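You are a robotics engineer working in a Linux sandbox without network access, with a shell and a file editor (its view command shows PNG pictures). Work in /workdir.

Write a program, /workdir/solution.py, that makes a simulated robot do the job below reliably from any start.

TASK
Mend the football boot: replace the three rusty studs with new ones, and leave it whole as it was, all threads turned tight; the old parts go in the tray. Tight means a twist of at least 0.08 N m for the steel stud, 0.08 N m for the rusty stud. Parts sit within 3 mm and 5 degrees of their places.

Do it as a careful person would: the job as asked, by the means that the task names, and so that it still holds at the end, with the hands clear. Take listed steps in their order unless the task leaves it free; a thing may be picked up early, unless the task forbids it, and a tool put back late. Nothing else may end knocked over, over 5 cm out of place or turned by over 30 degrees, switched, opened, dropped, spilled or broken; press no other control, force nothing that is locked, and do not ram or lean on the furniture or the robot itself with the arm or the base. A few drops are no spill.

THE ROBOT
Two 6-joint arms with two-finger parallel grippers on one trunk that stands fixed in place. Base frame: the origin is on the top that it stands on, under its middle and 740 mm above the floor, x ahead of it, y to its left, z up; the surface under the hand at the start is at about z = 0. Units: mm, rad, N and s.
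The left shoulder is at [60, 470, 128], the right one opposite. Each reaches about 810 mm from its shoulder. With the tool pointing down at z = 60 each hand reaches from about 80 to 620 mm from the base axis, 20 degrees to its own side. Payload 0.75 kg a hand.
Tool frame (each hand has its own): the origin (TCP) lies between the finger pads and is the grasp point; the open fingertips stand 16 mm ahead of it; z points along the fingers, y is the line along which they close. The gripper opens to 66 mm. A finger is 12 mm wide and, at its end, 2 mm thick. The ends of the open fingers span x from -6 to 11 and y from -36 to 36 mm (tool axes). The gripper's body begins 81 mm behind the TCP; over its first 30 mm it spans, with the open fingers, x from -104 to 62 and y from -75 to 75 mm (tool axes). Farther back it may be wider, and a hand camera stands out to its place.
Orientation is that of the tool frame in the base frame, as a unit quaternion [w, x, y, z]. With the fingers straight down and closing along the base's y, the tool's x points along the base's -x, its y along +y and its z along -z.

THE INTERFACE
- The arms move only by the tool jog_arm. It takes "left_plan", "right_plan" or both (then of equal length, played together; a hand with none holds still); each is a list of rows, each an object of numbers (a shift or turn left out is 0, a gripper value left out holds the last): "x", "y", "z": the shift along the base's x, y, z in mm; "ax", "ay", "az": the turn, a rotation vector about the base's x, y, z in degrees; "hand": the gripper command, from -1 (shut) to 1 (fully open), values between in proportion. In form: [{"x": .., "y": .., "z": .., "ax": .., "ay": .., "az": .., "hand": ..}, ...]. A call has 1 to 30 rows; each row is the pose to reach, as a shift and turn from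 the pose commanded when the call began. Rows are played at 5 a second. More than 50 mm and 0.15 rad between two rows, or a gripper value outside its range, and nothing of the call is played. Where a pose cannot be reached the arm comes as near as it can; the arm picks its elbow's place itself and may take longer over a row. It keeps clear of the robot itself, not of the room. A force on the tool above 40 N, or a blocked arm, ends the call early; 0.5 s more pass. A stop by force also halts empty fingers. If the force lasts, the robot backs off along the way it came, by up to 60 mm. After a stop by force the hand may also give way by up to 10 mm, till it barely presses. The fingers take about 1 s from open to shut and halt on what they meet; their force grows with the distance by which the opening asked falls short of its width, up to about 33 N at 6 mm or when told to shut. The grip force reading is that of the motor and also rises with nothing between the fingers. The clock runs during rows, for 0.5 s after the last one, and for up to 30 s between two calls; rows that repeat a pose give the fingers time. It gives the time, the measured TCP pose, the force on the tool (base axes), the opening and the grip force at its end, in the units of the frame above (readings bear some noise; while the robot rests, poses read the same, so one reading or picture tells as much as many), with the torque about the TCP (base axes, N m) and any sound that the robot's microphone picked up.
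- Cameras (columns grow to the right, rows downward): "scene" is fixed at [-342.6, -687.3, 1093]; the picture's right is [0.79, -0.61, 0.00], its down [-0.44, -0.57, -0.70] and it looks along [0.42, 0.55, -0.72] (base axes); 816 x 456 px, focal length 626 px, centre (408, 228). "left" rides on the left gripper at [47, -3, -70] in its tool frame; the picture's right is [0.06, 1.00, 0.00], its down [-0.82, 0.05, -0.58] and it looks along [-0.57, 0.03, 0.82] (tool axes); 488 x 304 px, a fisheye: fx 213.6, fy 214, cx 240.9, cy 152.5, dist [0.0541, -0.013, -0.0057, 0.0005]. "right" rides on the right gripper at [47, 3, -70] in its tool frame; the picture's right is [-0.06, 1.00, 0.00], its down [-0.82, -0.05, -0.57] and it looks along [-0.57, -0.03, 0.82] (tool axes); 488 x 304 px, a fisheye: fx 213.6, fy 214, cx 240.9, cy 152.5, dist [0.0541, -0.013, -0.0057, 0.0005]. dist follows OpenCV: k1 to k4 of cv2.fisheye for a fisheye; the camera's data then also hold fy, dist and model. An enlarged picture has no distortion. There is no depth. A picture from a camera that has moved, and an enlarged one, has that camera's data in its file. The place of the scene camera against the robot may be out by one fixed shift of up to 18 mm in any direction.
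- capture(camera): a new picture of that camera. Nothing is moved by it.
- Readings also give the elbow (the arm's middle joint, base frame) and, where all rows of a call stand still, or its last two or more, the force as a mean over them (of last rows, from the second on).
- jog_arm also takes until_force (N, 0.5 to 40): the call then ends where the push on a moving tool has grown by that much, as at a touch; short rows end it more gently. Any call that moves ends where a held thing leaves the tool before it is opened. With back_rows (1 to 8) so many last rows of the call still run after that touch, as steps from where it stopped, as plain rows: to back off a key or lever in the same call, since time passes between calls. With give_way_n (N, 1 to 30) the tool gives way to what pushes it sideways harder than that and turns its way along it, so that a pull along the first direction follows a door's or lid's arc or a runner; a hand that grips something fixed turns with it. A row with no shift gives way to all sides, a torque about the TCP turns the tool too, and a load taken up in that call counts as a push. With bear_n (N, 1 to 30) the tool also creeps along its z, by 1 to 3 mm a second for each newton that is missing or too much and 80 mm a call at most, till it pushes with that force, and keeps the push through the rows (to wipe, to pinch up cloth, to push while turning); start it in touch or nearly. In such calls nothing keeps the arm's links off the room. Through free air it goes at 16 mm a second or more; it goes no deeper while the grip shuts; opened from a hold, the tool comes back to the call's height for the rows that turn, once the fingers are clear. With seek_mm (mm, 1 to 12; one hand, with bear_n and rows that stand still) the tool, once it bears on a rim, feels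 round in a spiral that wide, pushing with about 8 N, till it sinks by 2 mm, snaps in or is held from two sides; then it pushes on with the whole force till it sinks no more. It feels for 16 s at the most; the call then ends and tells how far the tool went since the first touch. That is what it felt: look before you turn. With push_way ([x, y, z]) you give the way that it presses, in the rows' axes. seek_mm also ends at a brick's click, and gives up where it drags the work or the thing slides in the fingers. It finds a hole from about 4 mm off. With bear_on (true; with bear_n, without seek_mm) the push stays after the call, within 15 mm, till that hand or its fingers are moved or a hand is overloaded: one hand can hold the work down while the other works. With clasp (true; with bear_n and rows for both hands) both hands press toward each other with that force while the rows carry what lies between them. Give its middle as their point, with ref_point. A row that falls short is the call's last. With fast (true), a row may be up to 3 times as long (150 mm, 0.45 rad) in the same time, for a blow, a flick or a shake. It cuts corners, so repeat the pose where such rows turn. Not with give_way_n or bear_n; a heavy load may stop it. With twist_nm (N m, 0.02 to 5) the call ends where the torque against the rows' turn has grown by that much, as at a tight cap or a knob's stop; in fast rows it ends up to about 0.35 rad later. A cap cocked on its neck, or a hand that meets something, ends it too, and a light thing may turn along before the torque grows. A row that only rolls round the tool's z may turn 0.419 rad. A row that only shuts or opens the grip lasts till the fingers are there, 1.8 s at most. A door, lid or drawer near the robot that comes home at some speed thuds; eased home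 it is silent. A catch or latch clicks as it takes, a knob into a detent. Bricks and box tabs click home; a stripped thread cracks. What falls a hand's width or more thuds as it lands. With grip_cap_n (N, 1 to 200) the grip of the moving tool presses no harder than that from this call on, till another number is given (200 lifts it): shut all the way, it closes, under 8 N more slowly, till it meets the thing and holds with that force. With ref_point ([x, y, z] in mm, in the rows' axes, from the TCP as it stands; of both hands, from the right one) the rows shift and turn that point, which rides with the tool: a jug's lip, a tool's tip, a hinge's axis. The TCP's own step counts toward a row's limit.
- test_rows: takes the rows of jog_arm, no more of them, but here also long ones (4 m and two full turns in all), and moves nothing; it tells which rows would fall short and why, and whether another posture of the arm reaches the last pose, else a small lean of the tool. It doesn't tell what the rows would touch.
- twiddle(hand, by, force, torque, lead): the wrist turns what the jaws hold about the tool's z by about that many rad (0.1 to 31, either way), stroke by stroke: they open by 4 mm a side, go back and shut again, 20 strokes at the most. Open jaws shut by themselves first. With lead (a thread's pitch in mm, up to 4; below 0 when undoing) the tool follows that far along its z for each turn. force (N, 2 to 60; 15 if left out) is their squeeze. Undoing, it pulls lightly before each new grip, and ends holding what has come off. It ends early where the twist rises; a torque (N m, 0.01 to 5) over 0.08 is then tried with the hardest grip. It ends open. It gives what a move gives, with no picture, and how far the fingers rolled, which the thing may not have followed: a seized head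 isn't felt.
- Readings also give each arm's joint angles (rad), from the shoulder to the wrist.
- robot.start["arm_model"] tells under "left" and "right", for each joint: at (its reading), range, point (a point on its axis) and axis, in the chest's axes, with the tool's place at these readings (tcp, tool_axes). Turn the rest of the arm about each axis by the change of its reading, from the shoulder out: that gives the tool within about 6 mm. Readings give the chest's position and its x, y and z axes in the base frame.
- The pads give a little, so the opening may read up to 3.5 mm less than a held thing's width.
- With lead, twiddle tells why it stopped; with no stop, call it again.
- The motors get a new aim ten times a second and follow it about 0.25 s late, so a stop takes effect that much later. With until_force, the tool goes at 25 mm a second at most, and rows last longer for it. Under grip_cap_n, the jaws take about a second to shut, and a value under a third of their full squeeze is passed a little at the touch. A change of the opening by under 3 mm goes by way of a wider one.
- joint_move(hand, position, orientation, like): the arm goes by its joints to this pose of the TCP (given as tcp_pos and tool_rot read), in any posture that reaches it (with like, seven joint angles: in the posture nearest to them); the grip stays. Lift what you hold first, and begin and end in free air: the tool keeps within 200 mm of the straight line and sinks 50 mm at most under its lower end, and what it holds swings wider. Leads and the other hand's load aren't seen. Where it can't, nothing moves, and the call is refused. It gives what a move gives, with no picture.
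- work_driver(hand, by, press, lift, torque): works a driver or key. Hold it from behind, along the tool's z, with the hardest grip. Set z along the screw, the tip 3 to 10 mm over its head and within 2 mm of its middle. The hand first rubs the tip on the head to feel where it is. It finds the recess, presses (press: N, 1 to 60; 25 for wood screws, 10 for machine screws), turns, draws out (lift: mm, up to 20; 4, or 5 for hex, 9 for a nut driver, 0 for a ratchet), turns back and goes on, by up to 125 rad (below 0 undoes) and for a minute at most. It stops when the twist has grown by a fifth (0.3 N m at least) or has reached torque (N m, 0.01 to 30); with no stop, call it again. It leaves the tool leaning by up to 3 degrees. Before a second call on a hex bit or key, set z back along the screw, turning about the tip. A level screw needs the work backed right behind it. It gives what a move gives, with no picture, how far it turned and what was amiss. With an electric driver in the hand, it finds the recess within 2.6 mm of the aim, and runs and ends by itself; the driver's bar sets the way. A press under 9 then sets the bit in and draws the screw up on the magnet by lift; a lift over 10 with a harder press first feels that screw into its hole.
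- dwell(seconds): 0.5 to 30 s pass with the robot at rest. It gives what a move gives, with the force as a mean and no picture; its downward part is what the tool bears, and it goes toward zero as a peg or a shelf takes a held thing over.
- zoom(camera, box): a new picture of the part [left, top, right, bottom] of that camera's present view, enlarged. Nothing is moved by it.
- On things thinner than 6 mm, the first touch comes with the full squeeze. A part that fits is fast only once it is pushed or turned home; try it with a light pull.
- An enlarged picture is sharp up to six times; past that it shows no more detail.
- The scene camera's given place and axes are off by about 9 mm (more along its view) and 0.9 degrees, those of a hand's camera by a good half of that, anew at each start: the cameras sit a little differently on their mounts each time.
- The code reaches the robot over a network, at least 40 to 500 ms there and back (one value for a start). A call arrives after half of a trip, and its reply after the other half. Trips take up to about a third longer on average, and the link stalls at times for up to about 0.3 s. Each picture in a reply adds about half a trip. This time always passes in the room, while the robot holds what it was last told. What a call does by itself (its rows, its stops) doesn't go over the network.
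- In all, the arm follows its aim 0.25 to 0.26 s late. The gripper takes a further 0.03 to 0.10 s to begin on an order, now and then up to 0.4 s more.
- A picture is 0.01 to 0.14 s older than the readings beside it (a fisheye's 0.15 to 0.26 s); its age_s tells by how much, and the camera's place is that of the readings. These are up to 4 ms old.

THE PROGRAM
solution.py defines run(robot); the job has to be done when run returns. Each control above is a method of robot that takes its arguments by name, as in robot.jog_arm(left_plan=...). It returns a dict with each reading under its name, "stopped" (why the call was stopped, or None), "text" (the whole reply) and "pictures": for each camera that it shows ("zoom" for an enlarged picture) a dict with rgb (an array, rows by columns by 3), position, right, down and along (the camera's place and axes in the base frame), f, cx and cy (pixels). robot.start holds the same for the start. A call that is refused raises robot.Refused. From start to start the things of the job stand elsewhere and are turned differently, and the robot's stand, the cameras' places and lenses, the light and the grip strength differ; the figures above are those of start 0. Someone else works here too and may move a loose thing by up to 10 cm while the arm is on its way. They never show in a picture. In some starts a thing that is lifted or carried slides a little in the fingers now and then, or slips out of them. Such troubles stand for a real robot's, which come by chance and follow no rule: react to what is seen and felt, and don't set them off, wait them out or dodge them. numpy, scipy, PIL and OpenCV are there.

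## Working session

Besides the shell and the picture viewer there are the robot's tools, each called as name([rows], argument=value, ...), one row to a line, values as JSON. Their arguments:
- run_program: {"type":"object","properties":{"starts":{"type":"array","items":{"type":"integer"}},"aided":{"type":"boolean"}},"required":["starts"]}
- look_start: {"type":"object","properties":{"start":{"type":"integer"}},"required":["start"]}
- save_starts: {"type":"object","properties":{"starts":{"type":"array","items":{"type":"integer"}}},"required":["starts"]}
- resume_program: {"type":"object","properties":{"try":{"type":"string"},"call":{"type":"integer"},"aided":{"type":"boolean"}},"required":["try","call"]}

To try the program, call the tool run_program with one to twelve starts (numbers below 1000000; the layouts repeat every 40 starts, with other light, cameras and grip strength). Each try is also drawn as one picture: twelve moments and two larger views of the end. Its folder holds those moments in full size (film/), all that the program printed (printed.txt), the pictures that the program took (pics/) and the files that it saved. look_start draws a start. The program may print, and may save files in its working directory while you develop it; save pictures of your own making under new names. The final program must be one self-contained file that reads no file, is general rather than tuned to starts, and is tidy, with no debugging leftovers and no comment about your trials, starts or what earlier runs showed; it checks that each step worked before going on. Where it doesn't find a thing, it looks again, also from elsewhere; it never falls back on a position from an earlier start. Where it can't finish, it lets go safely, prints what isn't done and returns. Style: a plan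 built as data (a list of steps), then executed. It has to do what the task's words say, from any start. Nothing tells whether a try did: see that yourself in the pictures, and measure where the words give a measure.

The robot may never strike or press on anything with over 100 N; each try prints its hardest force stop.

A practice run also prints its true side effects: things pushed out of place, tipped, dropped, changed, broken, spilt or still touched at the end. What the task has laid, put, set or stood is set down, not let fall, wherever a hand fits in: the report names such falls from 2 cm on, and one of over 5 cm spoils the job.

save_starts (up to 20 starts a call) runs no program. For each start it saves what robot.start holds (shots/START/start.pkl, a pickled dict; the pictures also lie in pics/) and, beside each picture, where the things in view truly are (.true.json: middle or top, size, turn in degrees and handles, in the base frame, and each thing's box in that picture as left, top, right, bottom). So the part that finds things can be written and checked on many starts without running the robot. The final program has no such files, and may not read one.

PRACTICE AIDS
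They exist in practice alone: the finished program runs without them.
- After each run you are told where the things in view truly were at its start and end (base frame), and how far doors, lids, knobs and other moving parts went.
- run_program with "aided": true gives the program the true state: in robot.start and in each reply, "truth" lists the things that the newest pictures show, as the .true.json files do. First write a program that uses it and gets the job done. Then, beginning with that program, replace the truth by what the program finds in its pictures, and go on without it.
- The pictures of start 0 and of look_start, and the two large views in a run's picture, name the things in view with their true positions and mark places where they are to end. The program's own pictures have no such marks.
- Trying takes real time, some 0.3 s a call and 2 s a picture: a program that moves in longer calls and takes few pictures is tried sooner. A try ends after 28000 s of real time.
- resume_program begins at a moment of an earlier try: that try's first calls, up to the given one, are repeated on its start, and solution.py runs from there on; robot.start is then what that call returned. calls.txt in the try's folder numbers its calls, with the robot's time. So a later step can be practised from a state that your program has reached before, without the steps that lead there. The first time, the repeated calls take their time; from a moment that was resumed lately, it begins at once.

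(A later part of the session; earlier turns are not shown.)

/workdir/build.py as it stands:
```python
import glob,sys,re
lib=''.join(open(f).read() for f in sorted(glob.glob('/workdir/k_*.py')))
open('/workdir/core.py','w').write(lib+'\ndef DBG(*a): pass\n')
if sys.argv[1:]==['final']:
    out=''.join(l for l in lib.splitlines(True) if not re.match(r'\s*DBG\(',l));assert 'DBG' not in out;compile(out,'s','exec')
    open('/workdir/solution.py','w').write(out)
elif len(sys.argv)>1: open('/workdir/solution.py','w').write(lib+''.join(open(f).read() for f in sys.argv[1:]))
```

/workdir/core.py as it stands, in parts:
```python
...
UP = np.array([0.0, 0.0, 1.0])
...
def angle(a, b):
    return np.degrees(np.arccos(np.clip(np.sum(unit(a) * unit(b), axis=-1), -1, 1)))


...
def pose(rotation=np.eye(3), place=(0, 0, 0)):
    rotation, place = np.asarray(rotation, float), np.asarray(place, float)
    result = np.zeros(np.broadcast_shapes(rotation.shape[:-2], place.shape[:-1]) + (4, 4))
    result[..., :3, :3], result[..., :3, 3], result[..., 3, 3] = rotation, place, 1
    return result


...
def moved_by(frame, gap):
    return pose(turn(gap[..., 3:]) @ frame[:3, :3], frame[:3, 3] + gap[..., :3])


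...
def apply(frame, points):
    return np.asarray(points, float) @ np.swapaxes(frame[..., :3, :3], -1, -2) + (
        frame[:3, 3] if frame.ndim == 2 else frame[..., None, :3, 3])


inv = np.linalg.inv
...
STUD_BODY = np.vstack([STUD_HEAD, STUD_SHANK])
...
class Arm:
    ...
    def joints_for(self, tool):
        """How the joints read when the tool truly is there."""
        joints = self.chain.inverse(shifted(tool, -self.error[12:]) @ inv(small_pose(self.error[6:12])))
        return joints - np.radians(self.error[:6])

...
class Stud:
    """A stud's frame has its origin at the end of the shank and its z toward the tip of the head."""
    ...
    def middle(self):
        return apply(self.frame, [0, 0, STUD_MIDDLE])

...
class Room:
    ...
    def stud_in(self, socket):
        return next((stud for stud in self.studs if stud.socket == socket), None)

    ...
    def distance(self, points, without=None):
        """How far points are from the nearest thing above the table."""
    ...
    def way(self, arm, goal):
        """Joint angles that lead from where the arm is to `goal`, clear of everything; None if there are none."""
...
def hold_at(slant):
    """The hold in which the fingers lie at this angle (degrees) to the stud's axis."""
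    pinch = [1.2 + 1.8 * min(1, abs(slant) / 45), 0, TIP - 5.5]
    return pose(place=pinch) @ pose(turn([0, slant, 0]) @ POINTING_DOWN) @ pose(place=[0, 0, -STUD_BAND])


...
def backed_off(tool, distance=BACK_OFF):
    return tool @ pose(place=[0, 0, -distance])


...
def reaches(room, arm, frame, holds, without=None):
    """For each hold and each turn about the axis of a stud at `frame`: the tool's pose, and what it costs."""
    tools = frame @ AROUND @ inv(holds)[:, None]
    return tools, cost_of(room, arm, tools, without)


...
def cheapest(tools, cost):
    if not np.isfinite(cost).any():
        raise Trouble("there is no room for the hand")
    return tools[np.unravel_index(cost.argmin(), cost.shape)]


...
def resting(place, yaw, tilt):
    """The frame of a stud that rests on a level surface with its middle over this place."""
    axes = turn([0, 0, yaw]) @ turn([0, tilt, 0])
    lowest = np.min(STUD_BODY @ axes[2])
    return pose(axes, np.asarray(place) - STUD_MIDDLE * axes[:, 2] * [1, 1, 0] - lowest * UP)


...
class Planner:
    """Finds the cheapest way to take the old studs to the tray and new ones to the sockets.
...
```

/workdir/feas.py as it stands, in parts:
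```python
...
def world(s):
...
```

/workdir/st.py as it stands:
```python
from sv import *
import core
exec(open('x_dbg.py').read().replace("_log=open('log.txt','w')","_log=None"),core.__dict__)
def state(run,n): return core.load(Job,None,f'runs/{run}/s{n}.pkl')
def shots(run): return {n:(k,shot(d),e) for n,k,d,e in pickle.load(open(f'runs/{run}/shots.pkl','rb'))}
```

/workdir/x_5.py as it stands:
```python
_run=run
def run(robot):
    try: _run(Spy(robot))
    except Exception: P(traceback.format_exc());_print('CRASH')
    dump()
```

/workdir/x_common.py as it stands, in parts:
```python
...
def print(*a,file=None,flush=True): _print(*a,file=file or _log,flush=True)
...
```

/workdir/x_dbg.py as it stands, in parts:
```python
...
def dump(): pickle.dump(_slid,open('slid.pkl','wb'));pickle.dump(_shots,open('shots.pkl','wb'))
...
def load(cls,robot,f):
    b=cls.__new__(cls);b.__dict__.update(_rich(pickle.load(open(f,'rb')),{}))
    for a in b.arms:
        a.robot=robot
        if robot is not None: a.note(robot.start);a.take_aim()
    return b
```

run_program(starts=[92,93,94,95,96,137,98,99,107,108,109,110], aided=true)

```text
start 92: the program ran to its end; ended at 1089 s after 670 calls; force stops 0; side effects: none; picture: runs/044_start92/film.png
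truly, at the start (base frame, mm): steel stud middle [269.0, 110.0, 164.0], turned -90.0 degrees; steel stud middle [283.0, -143.0, 13.0], turned 55.0 degrees; steel stud middle [297.0, -397.0, 13.0], turned 68.0 degrees; steel stud middle [318.0, -25.0, 164.0], turned -90.0 degrees; steel stud middle [268.0, -80.0, 164.0], turned -90.0 degrees; steel stud middle [195.0, -71.0, 13.0], turned -117.0 degrees; rusty stud middle [311.0, 110.0, 164.0], turned -90.0 degrees; rusty stud middle [263.0, -25.0, 164.0], turned -90.0 degrees; rusty stud middle [317.0, -80.0, 164.0], turned -90.0 degrees; scrap tray top [210.0, 257.0, 4.0], turned -89.0 degrees; tray middle [210.0, 257.0, 14.0], turned -89.0 degrees; leaflet middle [614.0, -153.0, 133.0], turned -87.0 degrees
truly, at the end (base frame, mm): steel stud middle [269.0, 110.0, 164.0], turned -90.0 degrees; steel stud middle [311.0, 110.0, 164.0], turned 39.0 degrees; steel stud middle [317.0, -80.0, 164.0], turned 36.0 degrees; steel stud middle [318.0, -25.0, 164.0], turned -90.0 degrees; steel stud middle [268.0, -80.0, 164.0], turned -90.0 degrees; steel stud middle [263.0, -25.0, 164.0], turned 14.0 degrees; rusty stud middle [209.0, 288.0, 17.0], turned -18.0 degrees; rusty stud middle [228.0, 257.0, 14.0], turned -82.0 degrees; rusty stud middle [177.0, 241.0, 14.0], turned 91.0 degrees; scrap tray top [210.0, 256.0, 4.0], turned -89.0 degrees; tray middle [210.0, 256.0, 14.0], turned -89.0 degrees
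Done: the new studs are tight, the old ones in the tray

start 93: the program ran to its end; ended at 1194 s after 675 calls; force stops 0; side effects: none; picture: runs/044_start93/film.png
truly, at the start (base frame, mm): steel stud middle [219.0, 60.0, 164.0], turned -90.0 degrees; steel stud middle [306.0, 62.0, 13.0], turned -128.0 degrees; steel stud middle [184.0, -218.0, 13.0], turned -60.0 degrees; steel stud middle [268.0, -75.0, 164.0], turned -90.0 degrees; steel stud middle [218.0, -130.0, 164.0], turned -90.0 degrees; steel stud middle [139.0, -359.0, 13.0], turned 115.0 degrees; rusty stud middle [261.0, 60.0, 164.0], turned -90.0 degrees; rusty stud middle [213.0, -75.0, 164.0], turned -90.0 degrees; rusty stud middle [267.0, -130.0, 164.0], turned -90.0 degrees; scrap tray top [173.0, 245.0, 4.0], turned -112.0 degrees; leaflet middle [461.0, -205.0, 133.0], turned -73.0 degrees; tray middle [173.0, 245.0, 14.0], turned -112.0 degrees
truly, at the end (base frame, mm): steel stud middle [219.0, 60.0, 164.0], turned -90.0 degrees; steel stud middle [261.0, 60.0, 164.0], turned -112.0 degrees; steel stud middle [267.0, -130.0, 164.0], turned -153.0 degrees; steel stud middle [268.0, -75.0, 164.0], turned -90.0 degrees; steel stud middle [218.0, -130.0, 164.0], turned -90.0 degrees; steel stud middle [213.0, -75.0, 164.0], turned 48.0 degrees; rusty stud middle [163.0, 213.0, 17.0], turned 151.0 degrees; rusty stud middle [193.0, 245.0, 14.0], turned -82.0 degrees; rusty stud middle [140.0, 251.0, 14.0], turned -112.0 degrees; scrap tray top [174.0, 243.0, 4.0], turned -112.0 degrees; leaflet middle [461.0, -205.0, 133.0], turned -73.0 degrees; tray middle [174.0, 243.0, 14.0], turned -112.0 degrees
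Planning anew: a stud is not where it was
Done: the new studs are tight, the old ones in the tray

start 94: the program ran to its end; ended at 1149 s after 656 calls; force stops 0; side effects: none; picture: runs/044_start94/film.png
truly, at the start (base frame, mm): steel stud middle [269.0, 110.0, 164.0], turned -90.0 degrees; steel stud middle [216.0, -297.0, 13.0], turned 65.0 degrees; steel stud middle [318.0, -25.0, 164.0], turned -90.0 degrees; steel stud middle [268.0, -80.0, 164.0], turned -90.0 degrees; steel stud middle [200.0, -173.0, 13.0], turned -168.0 degrees; rusty stud middle [311.0, 110.0, 164.0], turned -90.0 degrees; rusty stud middle [263.0, -25.0, 164.0], turned -90.0 degrees; rusty stud middle [317.0, -80.0, 164.0], turned -90.0 degrees; scrap tray top [208.0, 275.0, 4.0], turned -121.0 degrees; tray middle [208.0, 275.0, 14.0], turned -121.0 degrees; leaflet middle [554.0, -313.0, 133.0], turned -85.0 degrees
truly, at the end (base frame, mm): steel stud middle [269.0, 110.0, 164.0], turned -90.0 degrees; steel stud middle [311.0, 110.0, 164.0], turned -12.0 degrees; steel stud middle [263.0, -25.0, 164.0], turned 46.0 degrees; steel stud middle [318.0, -25.0, 164.0], turned -90.0 degrees; steel stud middle [268.0, -80.0, 164.0], turned -90.0 degrees; steel stud middle [317.0, -80.0, 164.0], turned -3.0 degrees; rusty stud middle [228.0, 303.0, 17.0], turned 125.0 degrees; rusty stud middle [229.0, 270.0, 14.0], turned -106.0 degrees; rusty stud middle [204.0, 261.0, 14.0], turned 124.0 degrees; scrap tray top [209.0, 274.0, 4.0], turned -121.0 degrees; tray middle [209.0, 274.0, 14.0], turned -121.0 degrees; leaflet middle [554.0, -313.0, 133.0], turned -85.0 degrees
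Done: the new studs are tight, the old ones in the tray

start 95: the program ran to its end; ended at 1190 s after 713 calls; force stops 0; side effects: none; picture: runs/044_start95/film.png
truly, at the start (base frame, mm): steel stud middle [269.0, 110.0, 164.0], turned -90.0 degrees; steel stud middle [405.0, -252.0, 10.0], turned -83.0 degrees; steel stud middle [207.0, -4.0, 13.0], turned -112.0 degrees; steel stud middle [318.0, -25.0, 164.0], turned -90.0 degrees; steel stud middle [268.0, -80.0, 164.0], turned -90.0 degrees; rusty stud middle [311.0, 110.0, 164.0], turned -90.0 degrees; rusty stud middle [263.0, -25.0, 164.0], turned -90.0 degrees; rusty stud middle [317.0, -80.0, 164.0], turned -90.0 degrees; scrap tray top [423.0, 117.0, 4.0], turned 0.0 degrees; tray middle [423.0, 117.0, 14.0], turned 0.0 degrees; leaflet middle [546.0, -198.0, 133.0], turned -95.0 degrees
truly, at the end (base frame, mm): steel stud middle [269.0, 110.0, 164.0], turned -90.0 degrees; steel stud middle [311.0, 110.0, 164.0], turned 22.0 degrees; steel stud middle [317.0, -80.0, 164.0], turned 18.0 degrees; steel stud middle [318.0, -25.0, 164.0], turned -90.0 degrees; steel stud middle [268.0, -80.0, 164.0], turned -90.0 degrees; steel stud middle [263.0, -25.0, 164.0], turned -78.0 degrees; rusty stud middle [458.0, 117.0, 17.0], turned 57.0 degrees; rusty stud middle [414.0, 99.0, 14.0], turned -28.0 degrees; rusty stud middle [429.0, 148.0, 13.0], turned -4.0 degrees; scrap tray top [422.0, 117.0, 4.0], turned 1.0 degrees; leaflet middle [546.0, -198.0, 133.0], turned -95.0 degrees
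Planning anew: the fingers do not get to the stud
Done: the new studs are tight, the old ones in the tray

start 96: the program ran to its end; ended at 921 s after 630 calls; force stops 0; side effects: none; picture: runs/044_start96/film.png
truly, at the start (base frame, mm): steel stud middle [219.0, 160.0, 164.0], turned -90.0 degrees; steel stud middle [151.0, -305.0, 13.0], turned -116.0 degrees; steel stud middle [171.0, -265.0, 13.0], turned -37.0 degrees; steel stud middle [268.0, 25.0, 164.0], turned -90.0 degrees; steel stud middle [218.0, -30.0, 164.0], turned -90.0 degrees; steel stud middle [347.0, -108.0, 13.0], turned -70.0 degrees; rusty stud middle [261.0, 160.0, 164.0], turned -90.0 degrees; rusty stud middle [213.0, 25.0, 164.0], turned -90.0 degrees; rusty stud middle [267.0, -30.0, 164.0], turned -90.0 degrees; scrap tray top [230.0, 341.0, 4.0], turned -113.0 degrees; tray middle [230.0, 341.0, 14.0], turned -113.0 degrees; leaflet middle [508.0, -213.0, 133.0], turned -81.0 degrees
truly, at the end (base frame, mm): steel stud middle [219.0, 160.0, 164.0], turned -90.0 degrees; steel stud middle [261.0, 160.0, 164.0], turned 106.0 degrees; steel stud middle [267.0, -30.0, 164.0], turned -51.0 degrees; steel stud middle [268.0, 25.0, 164.0], turned -90.0 degrees; steel stud middle [218.0, -30.0, 164.0], turned -90.0 degrees; steel stud middle [213.0, 25.0, 164.0], turned 18.0 degrees; rusty stud middle [244.0, 373.0, 17.0], turned -54.0 degrees; rusty stud middle [231.0, 344.0, 17.0], turned -100.0 degrees; rusty stud middle [219.0, 311.0, 17.0], turned -178.0 degrees; scrap tray top [230.0, 340.0, 4.0], turned -114.0 degrees; tray middle [230.0, 340.0, 14.0], turned -114.0 degrees; leaflet middle [508.0, -213.0, 133.0], turned -81.0 degrees
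Planning anew: a stud is not where it was
Done: the new studs are tight, the old ones in the tray

start 137: the program ran to its end; ended at 1251 s after 698 calls; force stops 0; side effects: none; picture: runs/044_start137/film.png
truly, at the start (base frame, mm): steel stud middle [269.0, 110.0, 164.0], turned -90.0 degrees; steel stud middle [222.0, -238.0, 13.0], turned -12.0 degrees; steel stud middle [318.0, -25.0, 164.0], turned -90.0 degrees; steel stud middle [268.0, -80.0, 164.0], turned -90.0 degrees; steel stud middle [185.0, -268.0, 9.0], turned 87.0 degrees; rusty stud middle [311.0, 110.0, 164.0], turned -90.0 degrees; rusty stud middle [263.0, -25.0, 164.0], turned -90.0 degrees; rusty stud middle [317.0, -80.0, 164.0], turned -90.0 degrees; scrap tray top [292.0, 309.0, 4.0], turned -125.0 degrees; tray middle [292.0, 309.0, 14.0], turned -125.0 degrees; leaflet middle [578.0, -256.0, 133.0], turned -91.0 degrees
truly, at the end (base frame, mm): steel stud middle [269.0, 110.0, 164.0], turned -90.0 degrees; steel stud middle [311.0, 110.0, 164.0], turned 163.0 degrees; steel stud middle [317.0, -80.0, 164.0], turned -11.0 degrees; steel stud middle [318.0, -25.0, 164.0], turned -90.0 degrees; steel stud middle [268.0, -80.0, 164.0], turned -90.0 degrees; steel stud middle [263.0, -25.0, 164.0], turned 51.0 degrees; rusty stud middle [297.0, 285.0, 17.0], turned -150.0 degrees; rusty stud middle [274.0, 308.0, 14.0], turned 92.0 degrees; rusty stud middle [304.0, 326.0, 14.0], turned -130.0 degrees; scrap tray top [293.0, 309.0, 4.0], turned -125.0 degrees; tray middle [293.0, 309.0, 14.0], turned -125.0 degrees; leaflet middle [578.0, -256.0, 133.0], turned -91.0 degrees
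Planning anew: a stud is not where it was
Done: the new studs are tight, the old ones in the tray

start 98: the program ran to its end; ended at 1262 s after 709 calls; force stops 1, the hardest at 40 N; side effects: none; picture: runs/044_start98/film.png
truly, at the start (base frame, mm): steel stud middle [269.0, 10.0, 164.0], turned -90.0 degrees; steel stud middle [228.0, -363.0, 13.0], turned -16.0 degrees; steel stud middle [219.0, -15.0, 13.0], turned 41.0 degrees; steel stud middle [318.0, -125.0, 164.0], turned -90.0 degrees; steel stud middle [268.0, -180.0, 164.0], turned -90.0 degrees; steel stud middle [170.0, -225.0, 13.0], turned -167.0 degrees; rusty stud middle [311.0, 10.0, 164.0], turned -90.0 degrees; rusty stud middle [263.0, -125.0, 164.0], turned -90.0 degrees; rusty stud middle [317.0, -180.0, 164.0], turned -90.0 degrees; scrap tray top [357.0, 159.0, 4.0], turned -64.0 degrees; tray middle [357.0, 159.0, 14.0], turned -64.0 degrees; leaflet middle [530.0, -321.0, 133.0], turned -104.0 degrees
truly, at the end (base frame, mm): steel stud middle [269.0, 10.0, 164.0], turned -90.0 degrees; steel stud middle [263.0, -125.0, 164.0], turned 147.0 degrees; steel stud middle [311.0, 10.0, 164.0], turned 105.0 degrees; steel stud middle [318.0, -125.0, 164.0], turned -90.0 degrees; steel stud middle [268.0, -180.0, 164.0], turned -90.0 degrees; steel stud middle [317.0, -180.0, 164.0], turned 177.0 degrees; rusty stud middle [356.0, 161.0, 17.0], turned 96.0 degrees; rusty stud middle [340.0, 200.0, 14.0], turned -154.0 degrees; rusty stud middle [379.0, 118.0, 14.0], turned 26.0 degrees; scrap tray top [356.0, 160.0, 4.0], turned -64.0 degrees; leaflet middle [530.0, -321.0, 133.0], turned -104.0 degrees; tray middle [356.0, 160.0, 14.0], turned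 -64.0 degrees
Planning anew: the stud did not come along
Done: the new studs are tight, the old ones in the tray

start 99: the program ran to its end; ended at 1052 s after 632 calls; force stops 1, the hardest at 40 N; side effects: none; picture: runs/044_start99/film.png
truly, at the start (base frame, mm): steel stud middle [169.0, 160.0, 164.0], turned -90.0 degrees; steel stud middle [237.0, -124.0, 13.0], turned -180.0 degrees; steel stud middle [94.0, -301.0, 13.0], turned -96.0 degrees; steel stud middle [218.0, 25.0, 164.0], turned -90.0 degrees; steel stud middle [168.0, -30.0, 164.0], turned -90.0 degrees; steel stud middle [225.0, -318.0, 13.0], turned 61.0 degrees; rusty stud middle [211.0, 160.0, 164.0], turned -90.0 degrees; rusty stud middle [163.0, 25.0, 164.0], turned -90.0 degrees; rusty stud middle [217.0, -30.0, 164.0], turned -90.0 degrees; scrap tray top [258.0, 370.0, 4.0], turned -79.0 degrees; tray middle [258.0, 370.0, 14.0], turned -79.0 degrees; leaflet middle [452.0, -108.0, 133.0], turned -80.0 degrees
truly, at the end (base frame, mm): steel stud middle [169.0, 160.0, 164.0], turned -90.0 degrees; steel stud middle [163.0, 25.0, 164.0], turned -124.0 degrees; steel stud middle [211.0, 160.0, 164.0], turned -158.0 degrees; steel stud middle [218.0, 25.0, 164.0], turned -90.0 degrees; steel stud middle [168.0, -30.0, 164.0], turned -90.0 degrees; steel stud middle [217.0, -30.0, 164.0], turned 172.0 degrees; rusty stud middle [250.0, 403.0, 17.0], turned -1.0 degrees; rusty stud middle [263.0, 337.0, 17.0], turned -177.0 degrees; rusty stud middle [257.0, 371.0, 17.0], turned -102.0 degrees; scrap tray top [257.0, 371.0, 4.0], turned -79.0 degrees; tray middle [257.0, 371.0, 14.0], turned -79.0 degrees
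Planning anew: a stud is not where it was
Done: the new studs are tight, the old ones in the tray

start 107: the program ran to its end; ended at 1195 s after 730 calls; force stops 0; side effects: none; picture: runs/044_start107/film.png
truly, at the start (base frame, mm): steel stud middle [269.0, 10.0, 164.0], turned -90.0 degrees; steel stud middle [225.0, -394.0, 13.0], turned 62.0 degrees; steel stud middle [394.0, -238.0, 13.0], turned 143.0 degrees; steel stud middle [318.0, -125.0, 164.0], turned -90.0 degrees; steel stud middle [268.0, -180.0, 164.0], turned -90.0 degrees; steel stud middle [428.0, -312.0, 10.0], turned -32.0 degrees; rusty stud middle [311.0, 10.0, 164.0], turned -90.0 degrees; rusty stud middle [263.0, -125.0, 164.0], turned -90.0 degrees; rusty stud middle [317.0, -180.0, 164.0], turned -90.0 degrees; scrap tray top [402.0, 207.0, 4.0], turned -95.0 degrees; leaflet middle [562.0, -293.0, 133.0], turned -80.0 degrees; tray middle [402.0, 207.0, 14.0], turned -95.0 degrees
truly, at the end (base frame, mm): steel stud middle [269.0, 10.0, 164.0], turned -90.0 degrees; steel stud middle [317.0, -180.0, 164.0], turned -33.0 degrees; steel stud middle [311.0, 10.0, 164.0], turned 28.0 degrees; steel stud middle [318.0, -125.0, 164.0], turned -90.0 degrees; steel stud middle [268.0, -180.0, 164.0], turned -90.0 degrees; steel stud middle [263.0, -125.0, 164.0], turned 39.0 degrees; rusty stud middle [387.0, 228.0, 17.0], turned 63.0 degrees; rusty stud middle [416.0, 213.0, 14.0], turned 105.0 degrees; rusty stud middle [372.0, 187.0, 14.0], turned -88.0 degrees; scrap tray top [402.0, 206.0, 4.0], turned -95.0 degrees; leaflet middle [562.0, -293.0, 133.0], turned -80.0 degrees; tray middle [402.0, 206.0, 14.0], turned -95.0 degrees
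Planning anew: the fingers do not get to the stud
Done: the new studs are tight, the old ones in the tray

start 108: the program ran to its end; ended at 1058 s after 573 calls; force stops 0; side effects: none; picture: runs/044_start108/film.png
truly, at the start (base frame, mm): steel stud middle [269.0, 60.0, 164.0], turned -90.0 degrees; steel stud middle [200.0, -341.0, 13.0], turned 120.0 degrees; steel stud middle [218.0, -446.0, 13.0], turned 117.0 degrees; steel stud middle [318.0, -75.0, 164.0], turned -90.0 degrees; steel stud middle [268.0, -130.0, 164.0], turned -90.0 degrees; steel stud middle [227.0, -392.0, 13.0], turned -155.0 degrees; rusty stud middle [311.0, 60.0, 164.0], turned -90.0 degrees; rusty stud middle [263.0, -75.0, 164.0], turned -90.0 degrees; rusty stud middle [317.0, -130.0, 164.0], turned -90.0 degrees; scrap tray top [232.0, 171.0, 4.0], turned -171.0 degrees; leaflet middle [496.0, -281.0, 133.0], turned -82.0 degrees; tray middle [232.0, 171.0, 14.0], turned -171.0 degrees
truly, at the end (base frame, mm): steel stud middle [269.0, 60.0, 164.0], turned -90.0 degrees; steel stud middle [317.0, -130.0, 164.0], turned -24.0 degrees; steel stud middle [311.0, 60.0, 164.0], turned -46.0 degrees; steel stud middle [318.0, -75.0, 164.0], turned -90.0 degrees; steel stud middle [268.0, -130.0, 164.0], turned -90.0 degrees; steel stud middle [263.0, -75.0, 164.0], turned -139.0 degrees; rusty stud middle [250.0, 173.0, 17.0], turned -55.0 degrees; rusty stud middle [203.0, 161.0, 13.0], turned -59.0 degrees; rusty stud middle [211.0, 184.0, 16.0], turned -6.0 degrees; scrap tray top [232.0, 171.0, 4.0], turned -171.0 degrees; leaflet middle [496.0, -281.0, 133.0], turned -82.0 degrees; tray middle [232.0, 171.0, 14.0], turned -171.0 degrees
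Done: the new studs are tight, the old ones in the tray

start 109: the program ran to its end; ended at 1161 s after 638 calls; force stops 0; side effects: none; picture: runs/044_start109/film.png
truly, at the start (base frame, mm): steel stud middle [169.0, 110.0, 164.0], turned -90.0 degrees; steel stud middle [275.0, 2.0, 13.0], turned -81.0 degrees; steel stud middle [174.0, -363.0, 13.0], turned -168.0 degrees; steel stud middle [218.0, -25.0, 164.0], turned -90.0 degrees; steel stud middle [168.0, -80.0, 164.0], turned -90.0 degrees; steel stud middle [212.0, -362.0, 9.0], turned -179.0 degrees; rusty stud middle [211.0, 110.0, 164.0], turned -90.0 degrees; rusty stud middle [163.0, -25.0, 164.0], turned -90.0 degrees; rusty stud middle [217.0, -80.0, 164.0], turned -90.0 degrees; scrap tray top [124.0, 244.0, 4.0], turned -57.0 degrees; leaflet middle [453.0, -316.0, 133.0], turned -104.0 degrees; tray middle [124.0, 244.0, 14.0], turned -57.0 degrees
truly, at the end (base frame, mm): steel stud middle [169.0, 110.0, 164.0], turned -90.0 degrees; steel stud middle [211.0, 110.0, 164.0], turned 10.0 degrees; steel stud middle [163.0, -25.0, 164.0], turned 38.0 degrees; steel stud middle [218.0, -25.0, 164.0], turned -90.0 degrees; steel stud middle [168.0, -80.0, 164.0], turned -90.0 degrees; steel stud middle [217.0, -80.0, 164.0], turned -160.0 degrees; rusty stud middle [145.0, 238.0, 14.0], turned 19.0 degrees; rusty stud middle [111.0, 262.0, 14.0], turned 1.0 degrees; rusty stud middle [99.0, 285.0, 16.0], turned -2.0 degrees; scrap tray top [124.0, 243.0, 4.0], turned -57.0 degrees; leaflet middle [453.0, -316.0, 133.0], turned -104.0 degrees; tray middle [124.0, 243.0, 14.0], turned -57.0 degrees
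Planning anew: a stud is not where it was
Done: the new studs are tight, the old ones in the tray

start 110: the program ran to its end; ended at 948 s after 638 calls; force stops 0; side effects: none; picture: runs/044_start110/film.png
truly, at the start (base frame, mm): steel stud middle [219.0, 60.0, 164.0], turned -90.0 degrees; steel stud middle [114.0, -240.0, 13.0], turned 171.0 degrees; steel stud middle [151.0, -238.0, 13.0], turned 124.0 degrees; steel stud middle [268.0, -75.0, 164.0], turned -90.0 degrees; steel stud middle [218.0, -130.0, 164.0], turned -90.0 degrees; steel stud middle [201.0, -203.0, 13.0], turned -34.0 degrees; rusty stud middle [261.0, 60.0, 164.0], turned -90.0 degrees; rusty stud middle [213.0, -75.0, 164.0], turned -90.0 degrees; rusty stud middle [267.0, -130.0, 164.0], turned -90.0 degrees; scrap tray top [344.0, 149.0, 4.0], turned -24.0 degrees; leaflet middle [528.0, -371.0, 133.0], turned -88.0 degrees
truly, at the end (base frame, mm): steel stud middle [219.0, 60.0, 164.0], turned -90.0 degrees; steel stud middle [213.0, -75.0, 164.0], turned 129.0 degrees; steel stud middle [267.0, -130.0, 164.0], turned 113.0 degrees; steel stud middle [268.0, -75.0, 164.0], turned -90.0 degrees; steel stud middle [218.0, -130.0, 164.0], turned -90.0 degrees; steel stud middle [261.0, 60.0, 164.0], turned -55.0 degrees; rusty stud middle [312.0, 163.0, 17.0], turned 53.0 degrees; rusty stud middle [344.0, 167.0, 14.0], turned 4.0 degrees; rusty stud middle [349.0, 111.0, 14.0], turned -21.0 degrees; scrap tray top [342.0, 151.0, 4.0], turned -24.0 degrees; leaflet middle [528.0, -371.0, 133.0], turned -88.0 degrees; tray middle [342.0, 151.0, 14.0], turned -24.0 degrees
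Done: the new studs are tight, the old ones in the tray
```

```bash
cd /workdir; for s in 98 99; do echo "--- $s"; grep -B6 -A3 -e '   !' runs/044_start$s/log.txt | grep -v "fix #" | cut -c1-170; done; for s in 95 107 98; do echo "--- $s";  grep -B4 TROUBLE runs/044_start$s/log.txt | grep -v "fix #"| cut -c1-170; done; echo;  grep -B4 TROUBLE runs/041_start81/log.txt | cut -c1-170;  grep -B5 -A14 TROUBLE runs/041_start84/log.txt | cut -c1-170
```

```text
--- 98
===== 291 t555 r step put_in r 2
294 t559 r held #46 0.84 [ 267.8 -120.6  196.9] tilt 0.3 band [-0.8 -0.2 12.8] slant 0.2 side -0.4 [('r', [264.0, -124.0, 198.0], -36.0, 0)]
298 t562 r held #48 0.85 [ 267.8 -121.1  181.4] tilt 0.3 band [-0.7 -0.2 12.6] slant 0.1 side -0.3 [('r', [264.0, -125.0, 182.0], -36.0, 0)]
302 t567 r at above [ 0.3 -0.2  0.2] q7 -2.08 w 17.5 F [-1.1 -2.2 -1.7] Mz -0.00 [('r', [264.0, -125.0, 174.0], -36.0, 0)]
   ! 303 jog_arm stopped in row 6 (right hand): the force on the tool passed its limit at 40 N (the readings are from after the stop); the commanded pose is now the measu
304 t570 r at pressed [ 0.6 -0.3 -0.9] q7 -2.08 w 17.5 F [-0.9  0.2 -2.2] Mz 0.02 [('r', [263.0, -125.0, 169.0], -37.0, 0)]
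307 t573 r yield [0.2 0.1 0.2]
307 t573 r off [ 0.7 -0.1 -1. ]
--- 99
===== 535 t906 r step put_in r 5
538 t913 r held #85 0.89 [209.  157.9 197.6] tilt 0.3 band [ 2.7 -0.  10.6] slant -67.8 side 0.1 [('s', [211.0, 159.0, 199.0], -139.0, 1)]
542 t916 r held #87 0.86 [209.6 159.5 179.3] tilt 0.6 band [ 2.6 -0.  10.6] slant -67.8 side 0.1 [('s', [212.0, 160.0, 180.0], -139.0, 2)]
548 t921 r at above [ 0.2  0.2 -1.1] q7 1.50 w 17.5 F [1.1 2.1 0.5] Mz -0.00 [('s', [211.0, 161.0, 172.0], -139.0, 0)]
   ! 549 jog_arm stopped in row 3 (right hand): the force on the tool passed its limit at 40 N (the readings are from after the stop); the commanded pose is now the measu
550 t923 r at pressed [ 0.  -0.5 -0.2] q7 1.50 w 17.5 F [-1.5 -0.2 -0.9] Mz 0.12 [('s', [211.0, 160.0, 169.0], -141.0, 0)]
553 t926 r yield [0.1 0.  0.2]
553 t926 r off [ 0.  -0.4 -0.2]
--- 95
622 t1044 r at released [0. 0. 0.] q7 1.46 w 32.4 F [-1.3 -0.4  0. ] Mz -0.01 [('s', [311.0, 110.0, 169.0], 20.0, 0)]
===== 623 t1046 r step screw_in l 5
638 t1068 l at eased in [ 2.1  2.7 -1.3] q7 2.79 w 31.8 F [ 0.3 -0.7 -1. ] Mz 0.01 [('s', [311.0, 110.0, 169.0], 20.0, 0)]
638 t1068 r TROUBLE the fingers do not get to the stud
--- 107
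===== 499 t834 r step pick r [ 222. -393.   13.] 0
504 t844 r stud #76 0.97 [ 217.4 -396.8   13.9] tilt 0.0 [('s', [225.0, -394.0, 13.0], 62.0, 0)]
507 t847 r stud #77 0.98 [ 217.2 -396.7   13.9] tilt 0.0 [('s', [225.0, -394.0, 13.0], 62.0, 0)]
516 t857 r at eased in [0.8 2.9 0.7] q7 0.40 w 32.5 F [ 0.3  0.8 -0.2] Mz -0.01 [('s', [225.0, -394.0, 13.0], 62.0, 0)]
516 t857 r TROUBLE the fingers do not get to the stud
--- 98
325 t603 l at eased in [ 0.  -0.1  0.9] q7 2.46 w 32.1 F [ 2.5 -3.   0.3] Mz 0.03 [('r', [263.0, -125.0, 169.0], -37.0, 0)]
327 t606 l at pulled [-0.4  0.1  2.2] q7 2.47 w 17.2 F [-2.2  3.9 -1.6] Mz 0.01 [('r', [263.0, -125.0, 171.0], -37.0, 0)]
328 t607 r TROUBLE the stud did not come along

211 t396 l stud #48 0.55 [157.5 212.3  14.2] tilt 114.0 []
===== 211 t396 r step unscrew r 1
216 t408 r fix #49 0.85 [ 0.4  0.7  0.3 -0.1 -0.1 -0. ] [0.59, 0.65, 0.35, 0.29, 0.26, 0.14]
226 t419 r at eased in [ 1.3  2.8 -0.1] q7 2.80 w 32.6 F [0.7 1.8 0.3] Mz -0.02 [('r', [267.0, -130.0, 164.0], -90.0, 0)]
226 t419 r TROUBLE the fingers do not get to the stud
412 t703 r at eased in [0.6 0.3 0.6] q7 0.88 w 32.6 F [0.4 1.2 1.6] Mz -0.00 [('s', [89.0, -241.0, 13.0], -81.0, 0)]
414 t706 r at pulled [-0.3  0.   9. ] q7 0.88 w 17.3 F [ 0.3  0.6 -3. ] Mz 0.00 [('s', [89.0, -241.0, 22.0], -80.0, 0)]
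417 t708 r held #70 0.86 [  86.7 -243.4   42. ] tilt 0.2 band [ 1.  -0.3 11.6] slant -0.0 side 0.0 [('s', [89.0, -242.0, 43.0], -81.0, 0)]
===== 417 t708 r step put_in r 2
   ! 418 jog_arm stopped in row 14 (right hand): the held thing left the tool; the commanded pose is now the measured one []
419 t713 r TROUBLE the stud has slipped out of the fingers
424 t722 r fix #71 0.85 [ 0.3  0.1 -0.1  0.1 -0.  -0.1] [1.41, 1.08, 0.39, 0.25, 0.34, 0.1]
429 t726 r fix #72 0.83 [ 0.2  0.  -0.   0.   0.1 -0. ] [1.48, 1.11, 0.42, 0.26, 0.35, 0.09]
432 t726 r stud #73 0.37 [163.4  96.3 160. ] tilt 90.0 [('s', [169.0, 110.0, 164.0], -90.0, 0)]
436 t732 r wide #74
436 t732 r box tray 0.00 False
436 t732 r box block 0.38 [ 205.9 -261.     2.2]
437 t732 r stud #75 0.87 [ 125.  -140.    11.7] tilt 113.9 [('s', [127.0, -139.0, 10.0], -33.0, 114)]
437 t732 r plan drag r [ 125. -140.   12.] T[ 0.1  0.2 -1. ] [-36.2 -23.9   0.    0.    0.   -7.5]
===== 437 t732 r step drag r [ 125. -140.   12.] T[ 0.1  0.2 -1. ] [-36.2 -23.9   0.    0.    0.   -7.5]
441 t760 r stud #76 0.92 [ 125.2 -140.5   10.4] tilt 113.8 [('s', [127.0, -139.0, 10.0], -33.0, 114)]
444 t763 r stud #77 0.95 [ 125.2 -140.6   10.2] tilt 113.8 [('s', [127.0, -139.0, 10.0], -33.0, 114)]
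446 t766 r at eased in [ 0.1 -0.1  0.2] q7 -2.71 w 34.7 F [-0.6 -0.2 -1.1] Mz -0.04 [('s', [127.0, -139.0, 10.0], -33.0, 114)]
447 t769 r at pinched [-0.7 -0.5  0.2] q7 -2.70 w 18.1 F [-0.9  0.1  0.4] Mz 0.03 [('s', [126.0, -139.0, 10.0], -33.0, 114)]
449 t772 r at dragged [-0.2  0.3  3.6] q7 -2.35 w 18.1 F [ 0.2  2.6 -0.4] Mz 0.02 [('s', [92.0, -162.0, 13.0], -40.0, 114)]
```

```bash
cd /workdir && cat feas.py | head -40; cat t16.py | head -30
```

```text
import json,pickle,time,sys
from core import *
np.set_printoptions(precision=1,suppress=True,linewidth=220)
def truth(s):
    T={}
    for c in ('scene','left','right'):
        for t in json.load(open(f'shots/{s}/pics/000_{c}.true.json'))['things']: T[(t['name'],tuple(t.get('centre',t.get('top'))))]=t
    return list(T.values())
class R: pass
def world(s):
    r=R();r.start=pickle.load(open(f'shots/{s}/start.pkl','rb'));arms=[Arm(r,n) for n in('left','right')]
    room=Room([a.chain.shoulder for a in arms]);room.surveyed=True;T=truth(s)
    h=max((t['centre'] for t in T if 'rusty' in t['name']),key=lambda c:c[1]);room.boot=pose(place=[h[0]-21,h[1]-95,0])
    for t in T:
        if t['name']=='tray': room.tray=pose(turn([0,0,t['yaw']]),t['centre'][:2]+[0])
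        if t['name']=='leaflet': room.leaflet=pose(turn([0,0,t['yaw']+90]),t['centre'][:2]+[0])@pose(place=[-96,0,0])
    for k in range(6): room.studs.append(Stud(room.boot@pose(place=seat(k)),k in(1,2,5),k))
    loose=[t for t in T if 'stud' in t['name'] and t['centre'][2]<50]
    return arms,room,loose
def show(c): 
    m=c.min(1);return ' '.join('%d:%.1f'%(SLANTS[i],m[i]) for i in np.argsort(SLANTS) if np.isfinite(m[i]))
if __name__=='__main__':
  for s in map(int,sys.argv[1:]):
    arms,room,loose=world(s);print('==',s,room.boot[:2,3])
    for k in(1,2,5):
        for a in arms:
            t=time.time();_,c=reaches(room,a,room.boot@pose(place=seat(k)+[0,0,5]),HOLDS,room.studs[k]);print(' socket',k,a.name,show(c))
    for t in loose:
        for yaw in ([0] if t['tilt']==0 else range(0,360,45)):
            F=pose(turn([0,0,yaw])@turn([0,t['tilt'],0]),t['centre'])@pose(place=[0,0,-13])
            for a in arms:
                t0=time.time();c=show(reaches(room,a,F,HOLDS)[1])
                if c or a.name=='right': print(' stud',t['centre'],t['tilt'],yaw,a.name,c)
  print(time.time()-t0)
from st import *
import time
b=state('036_start20',535);room=b.room
s=[s for s in room.studs if s.socket is None and not s.rusty][0]
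for k in range(3):
    p=Planner(room,b.arms);t0=time.time()
    for arm in b.arms:
        c,t=best_pinch(p.room,arm,s);print(arm.name,round(c,1),t[:3,2],p.room.clearance(arm,arm.joints_for(t)[None],35,s),time.time()-t0)
        if np.isfinite(c):
            m,cs=drags(p.room,arm,s,t);print(m[:4,[0,1,5]].round().tolist(),cs[:4],time.time()-t0)
            arm.joints=arm.parked;arm.opening=35;w=room.way(arm,arm.joints_for(backed_off(t)));print('way',w is not None and len(w))
    st=p.steps();print([x[0] for x in st],st[0][1].name,st[0][-1])
    if st[0][0]!='drag': break
    _,arm,_,t,m=st[0];s.frame=moved_by(t,m)@inv(t)@s.frame;print(s.middle)
```

```bash
cd /workdir && python3 build.py && cp core.py core_mc.py && sed 's/from core import/from core_mc import/' feas.py > feas_mc.py && cat > mc.py <<'EOF'
from feas_mc import *
def sample(seed):
    rng=np.random.default_rng(seed);s=int(rng.integers(40));arms,room,loose=world(s);arms=arms[::-1]
    room.block=room.boot@pose(place=[20,-275,0]) if room.boot[1,3]>-80 else None
    try: room.block=BLOCKS[s]
    except Exception: pass
    for st in room.studs: st.rusty=False
    room.studs.remove(room.stud_in(int(rng.choice([1,2,5]))))
    t=loose[rng.integers(len(loose))]
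    while True:
        a=rng.uniform(0,2*np.pi);p=np.r_[np.array(t['centre'][:2])+rng.uniform(40,110)*np.array([np.cos(a),np.sin(a)]),0]
        F=resting(p,rng.uniform(0,360),rng.choice([0,90,114,114,38,180]))
        if room.distance(apply(F,STUD_BODY)).min()>0.5 and p[0]>-20: break
    stud=Stud(F,False);room.studs.append(stud);near=room.distance(stud.middle[None])[0];hist=[];ok=False;F0=F
    for a in arms: a.joints=a.parked;a.opening=35
    for k in range(9):
        steps=Planner(room,arms).steps()
        if not steps: hist.append('none');break
        verb,arm=steps[0][:2]
        tool=steps[0][3] if verb=='drag' else cheapest(*reaches(room,arm,stud.frame,hold_at(steps[0][3])[None],stud))
        if room.way(arm,arm.joints_for(backed_off(tool))) is None: hist.append(verb+'-noway');room.shunned.append((arm,tool));continue
        hist.append(verb+('' if verb=='drag' or len(steps)>1 else '+aside'))
        if verb!='drag': ok=True;break
        room.shunned.append((arm,tool));stud.frame=moved_by(tool,steps[0][4])@inv(tool)@stud.frame
    return seed,s,ok,p[:2].round(),apply(inv(room.boot),p)[:2].round(),round(angle(F0[:3,2],UP)),round(near),hist
try: BLOCKS=pickle.load(open('blocks.pkl','rb'))
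except Exception: pass
if __name__=='__main__':
    for seed in range(int(sys.argv[1]),int(sys.argv[2])): print(*sample(seed),flush=True)
EOF
cat > t24.py <<'EOF'
from st import *
import os
B={}
for d in sorted(glob.glob('runs/0[34]*_start*')):
    s=int(d.split('start')[1])%40;fs=glob.glob(d+'/s[0-9]*.pkl')
    if fs:
        st=pickle.load(open(max(fs,key=lambda f:int(f.split('/s')[-1][:-4])),'rb'))
        if st['room'].get('block') is not None: B[s]=st['room']['block']
pickle.dump(B,open('blocks.pkl','wb'));print(len(B))
EOF
python3 t24.py; (OMP_NUM_THREADS=1 OPENBLAS_NUM_THREADS=1 nice python3 mc.py 0 300 > mc0.txt 2>&1 &); python3 build.py x_dbg.py x_5.py; sleep 45; cat mc0.txt
```

```text
40
0 34 True [ 281. -346.] [  -9. -411.] 114 -10 ['pick']
1 18 True [ 236. -141.] [-54. -56.] 180 -10 ['pick+aside']
```

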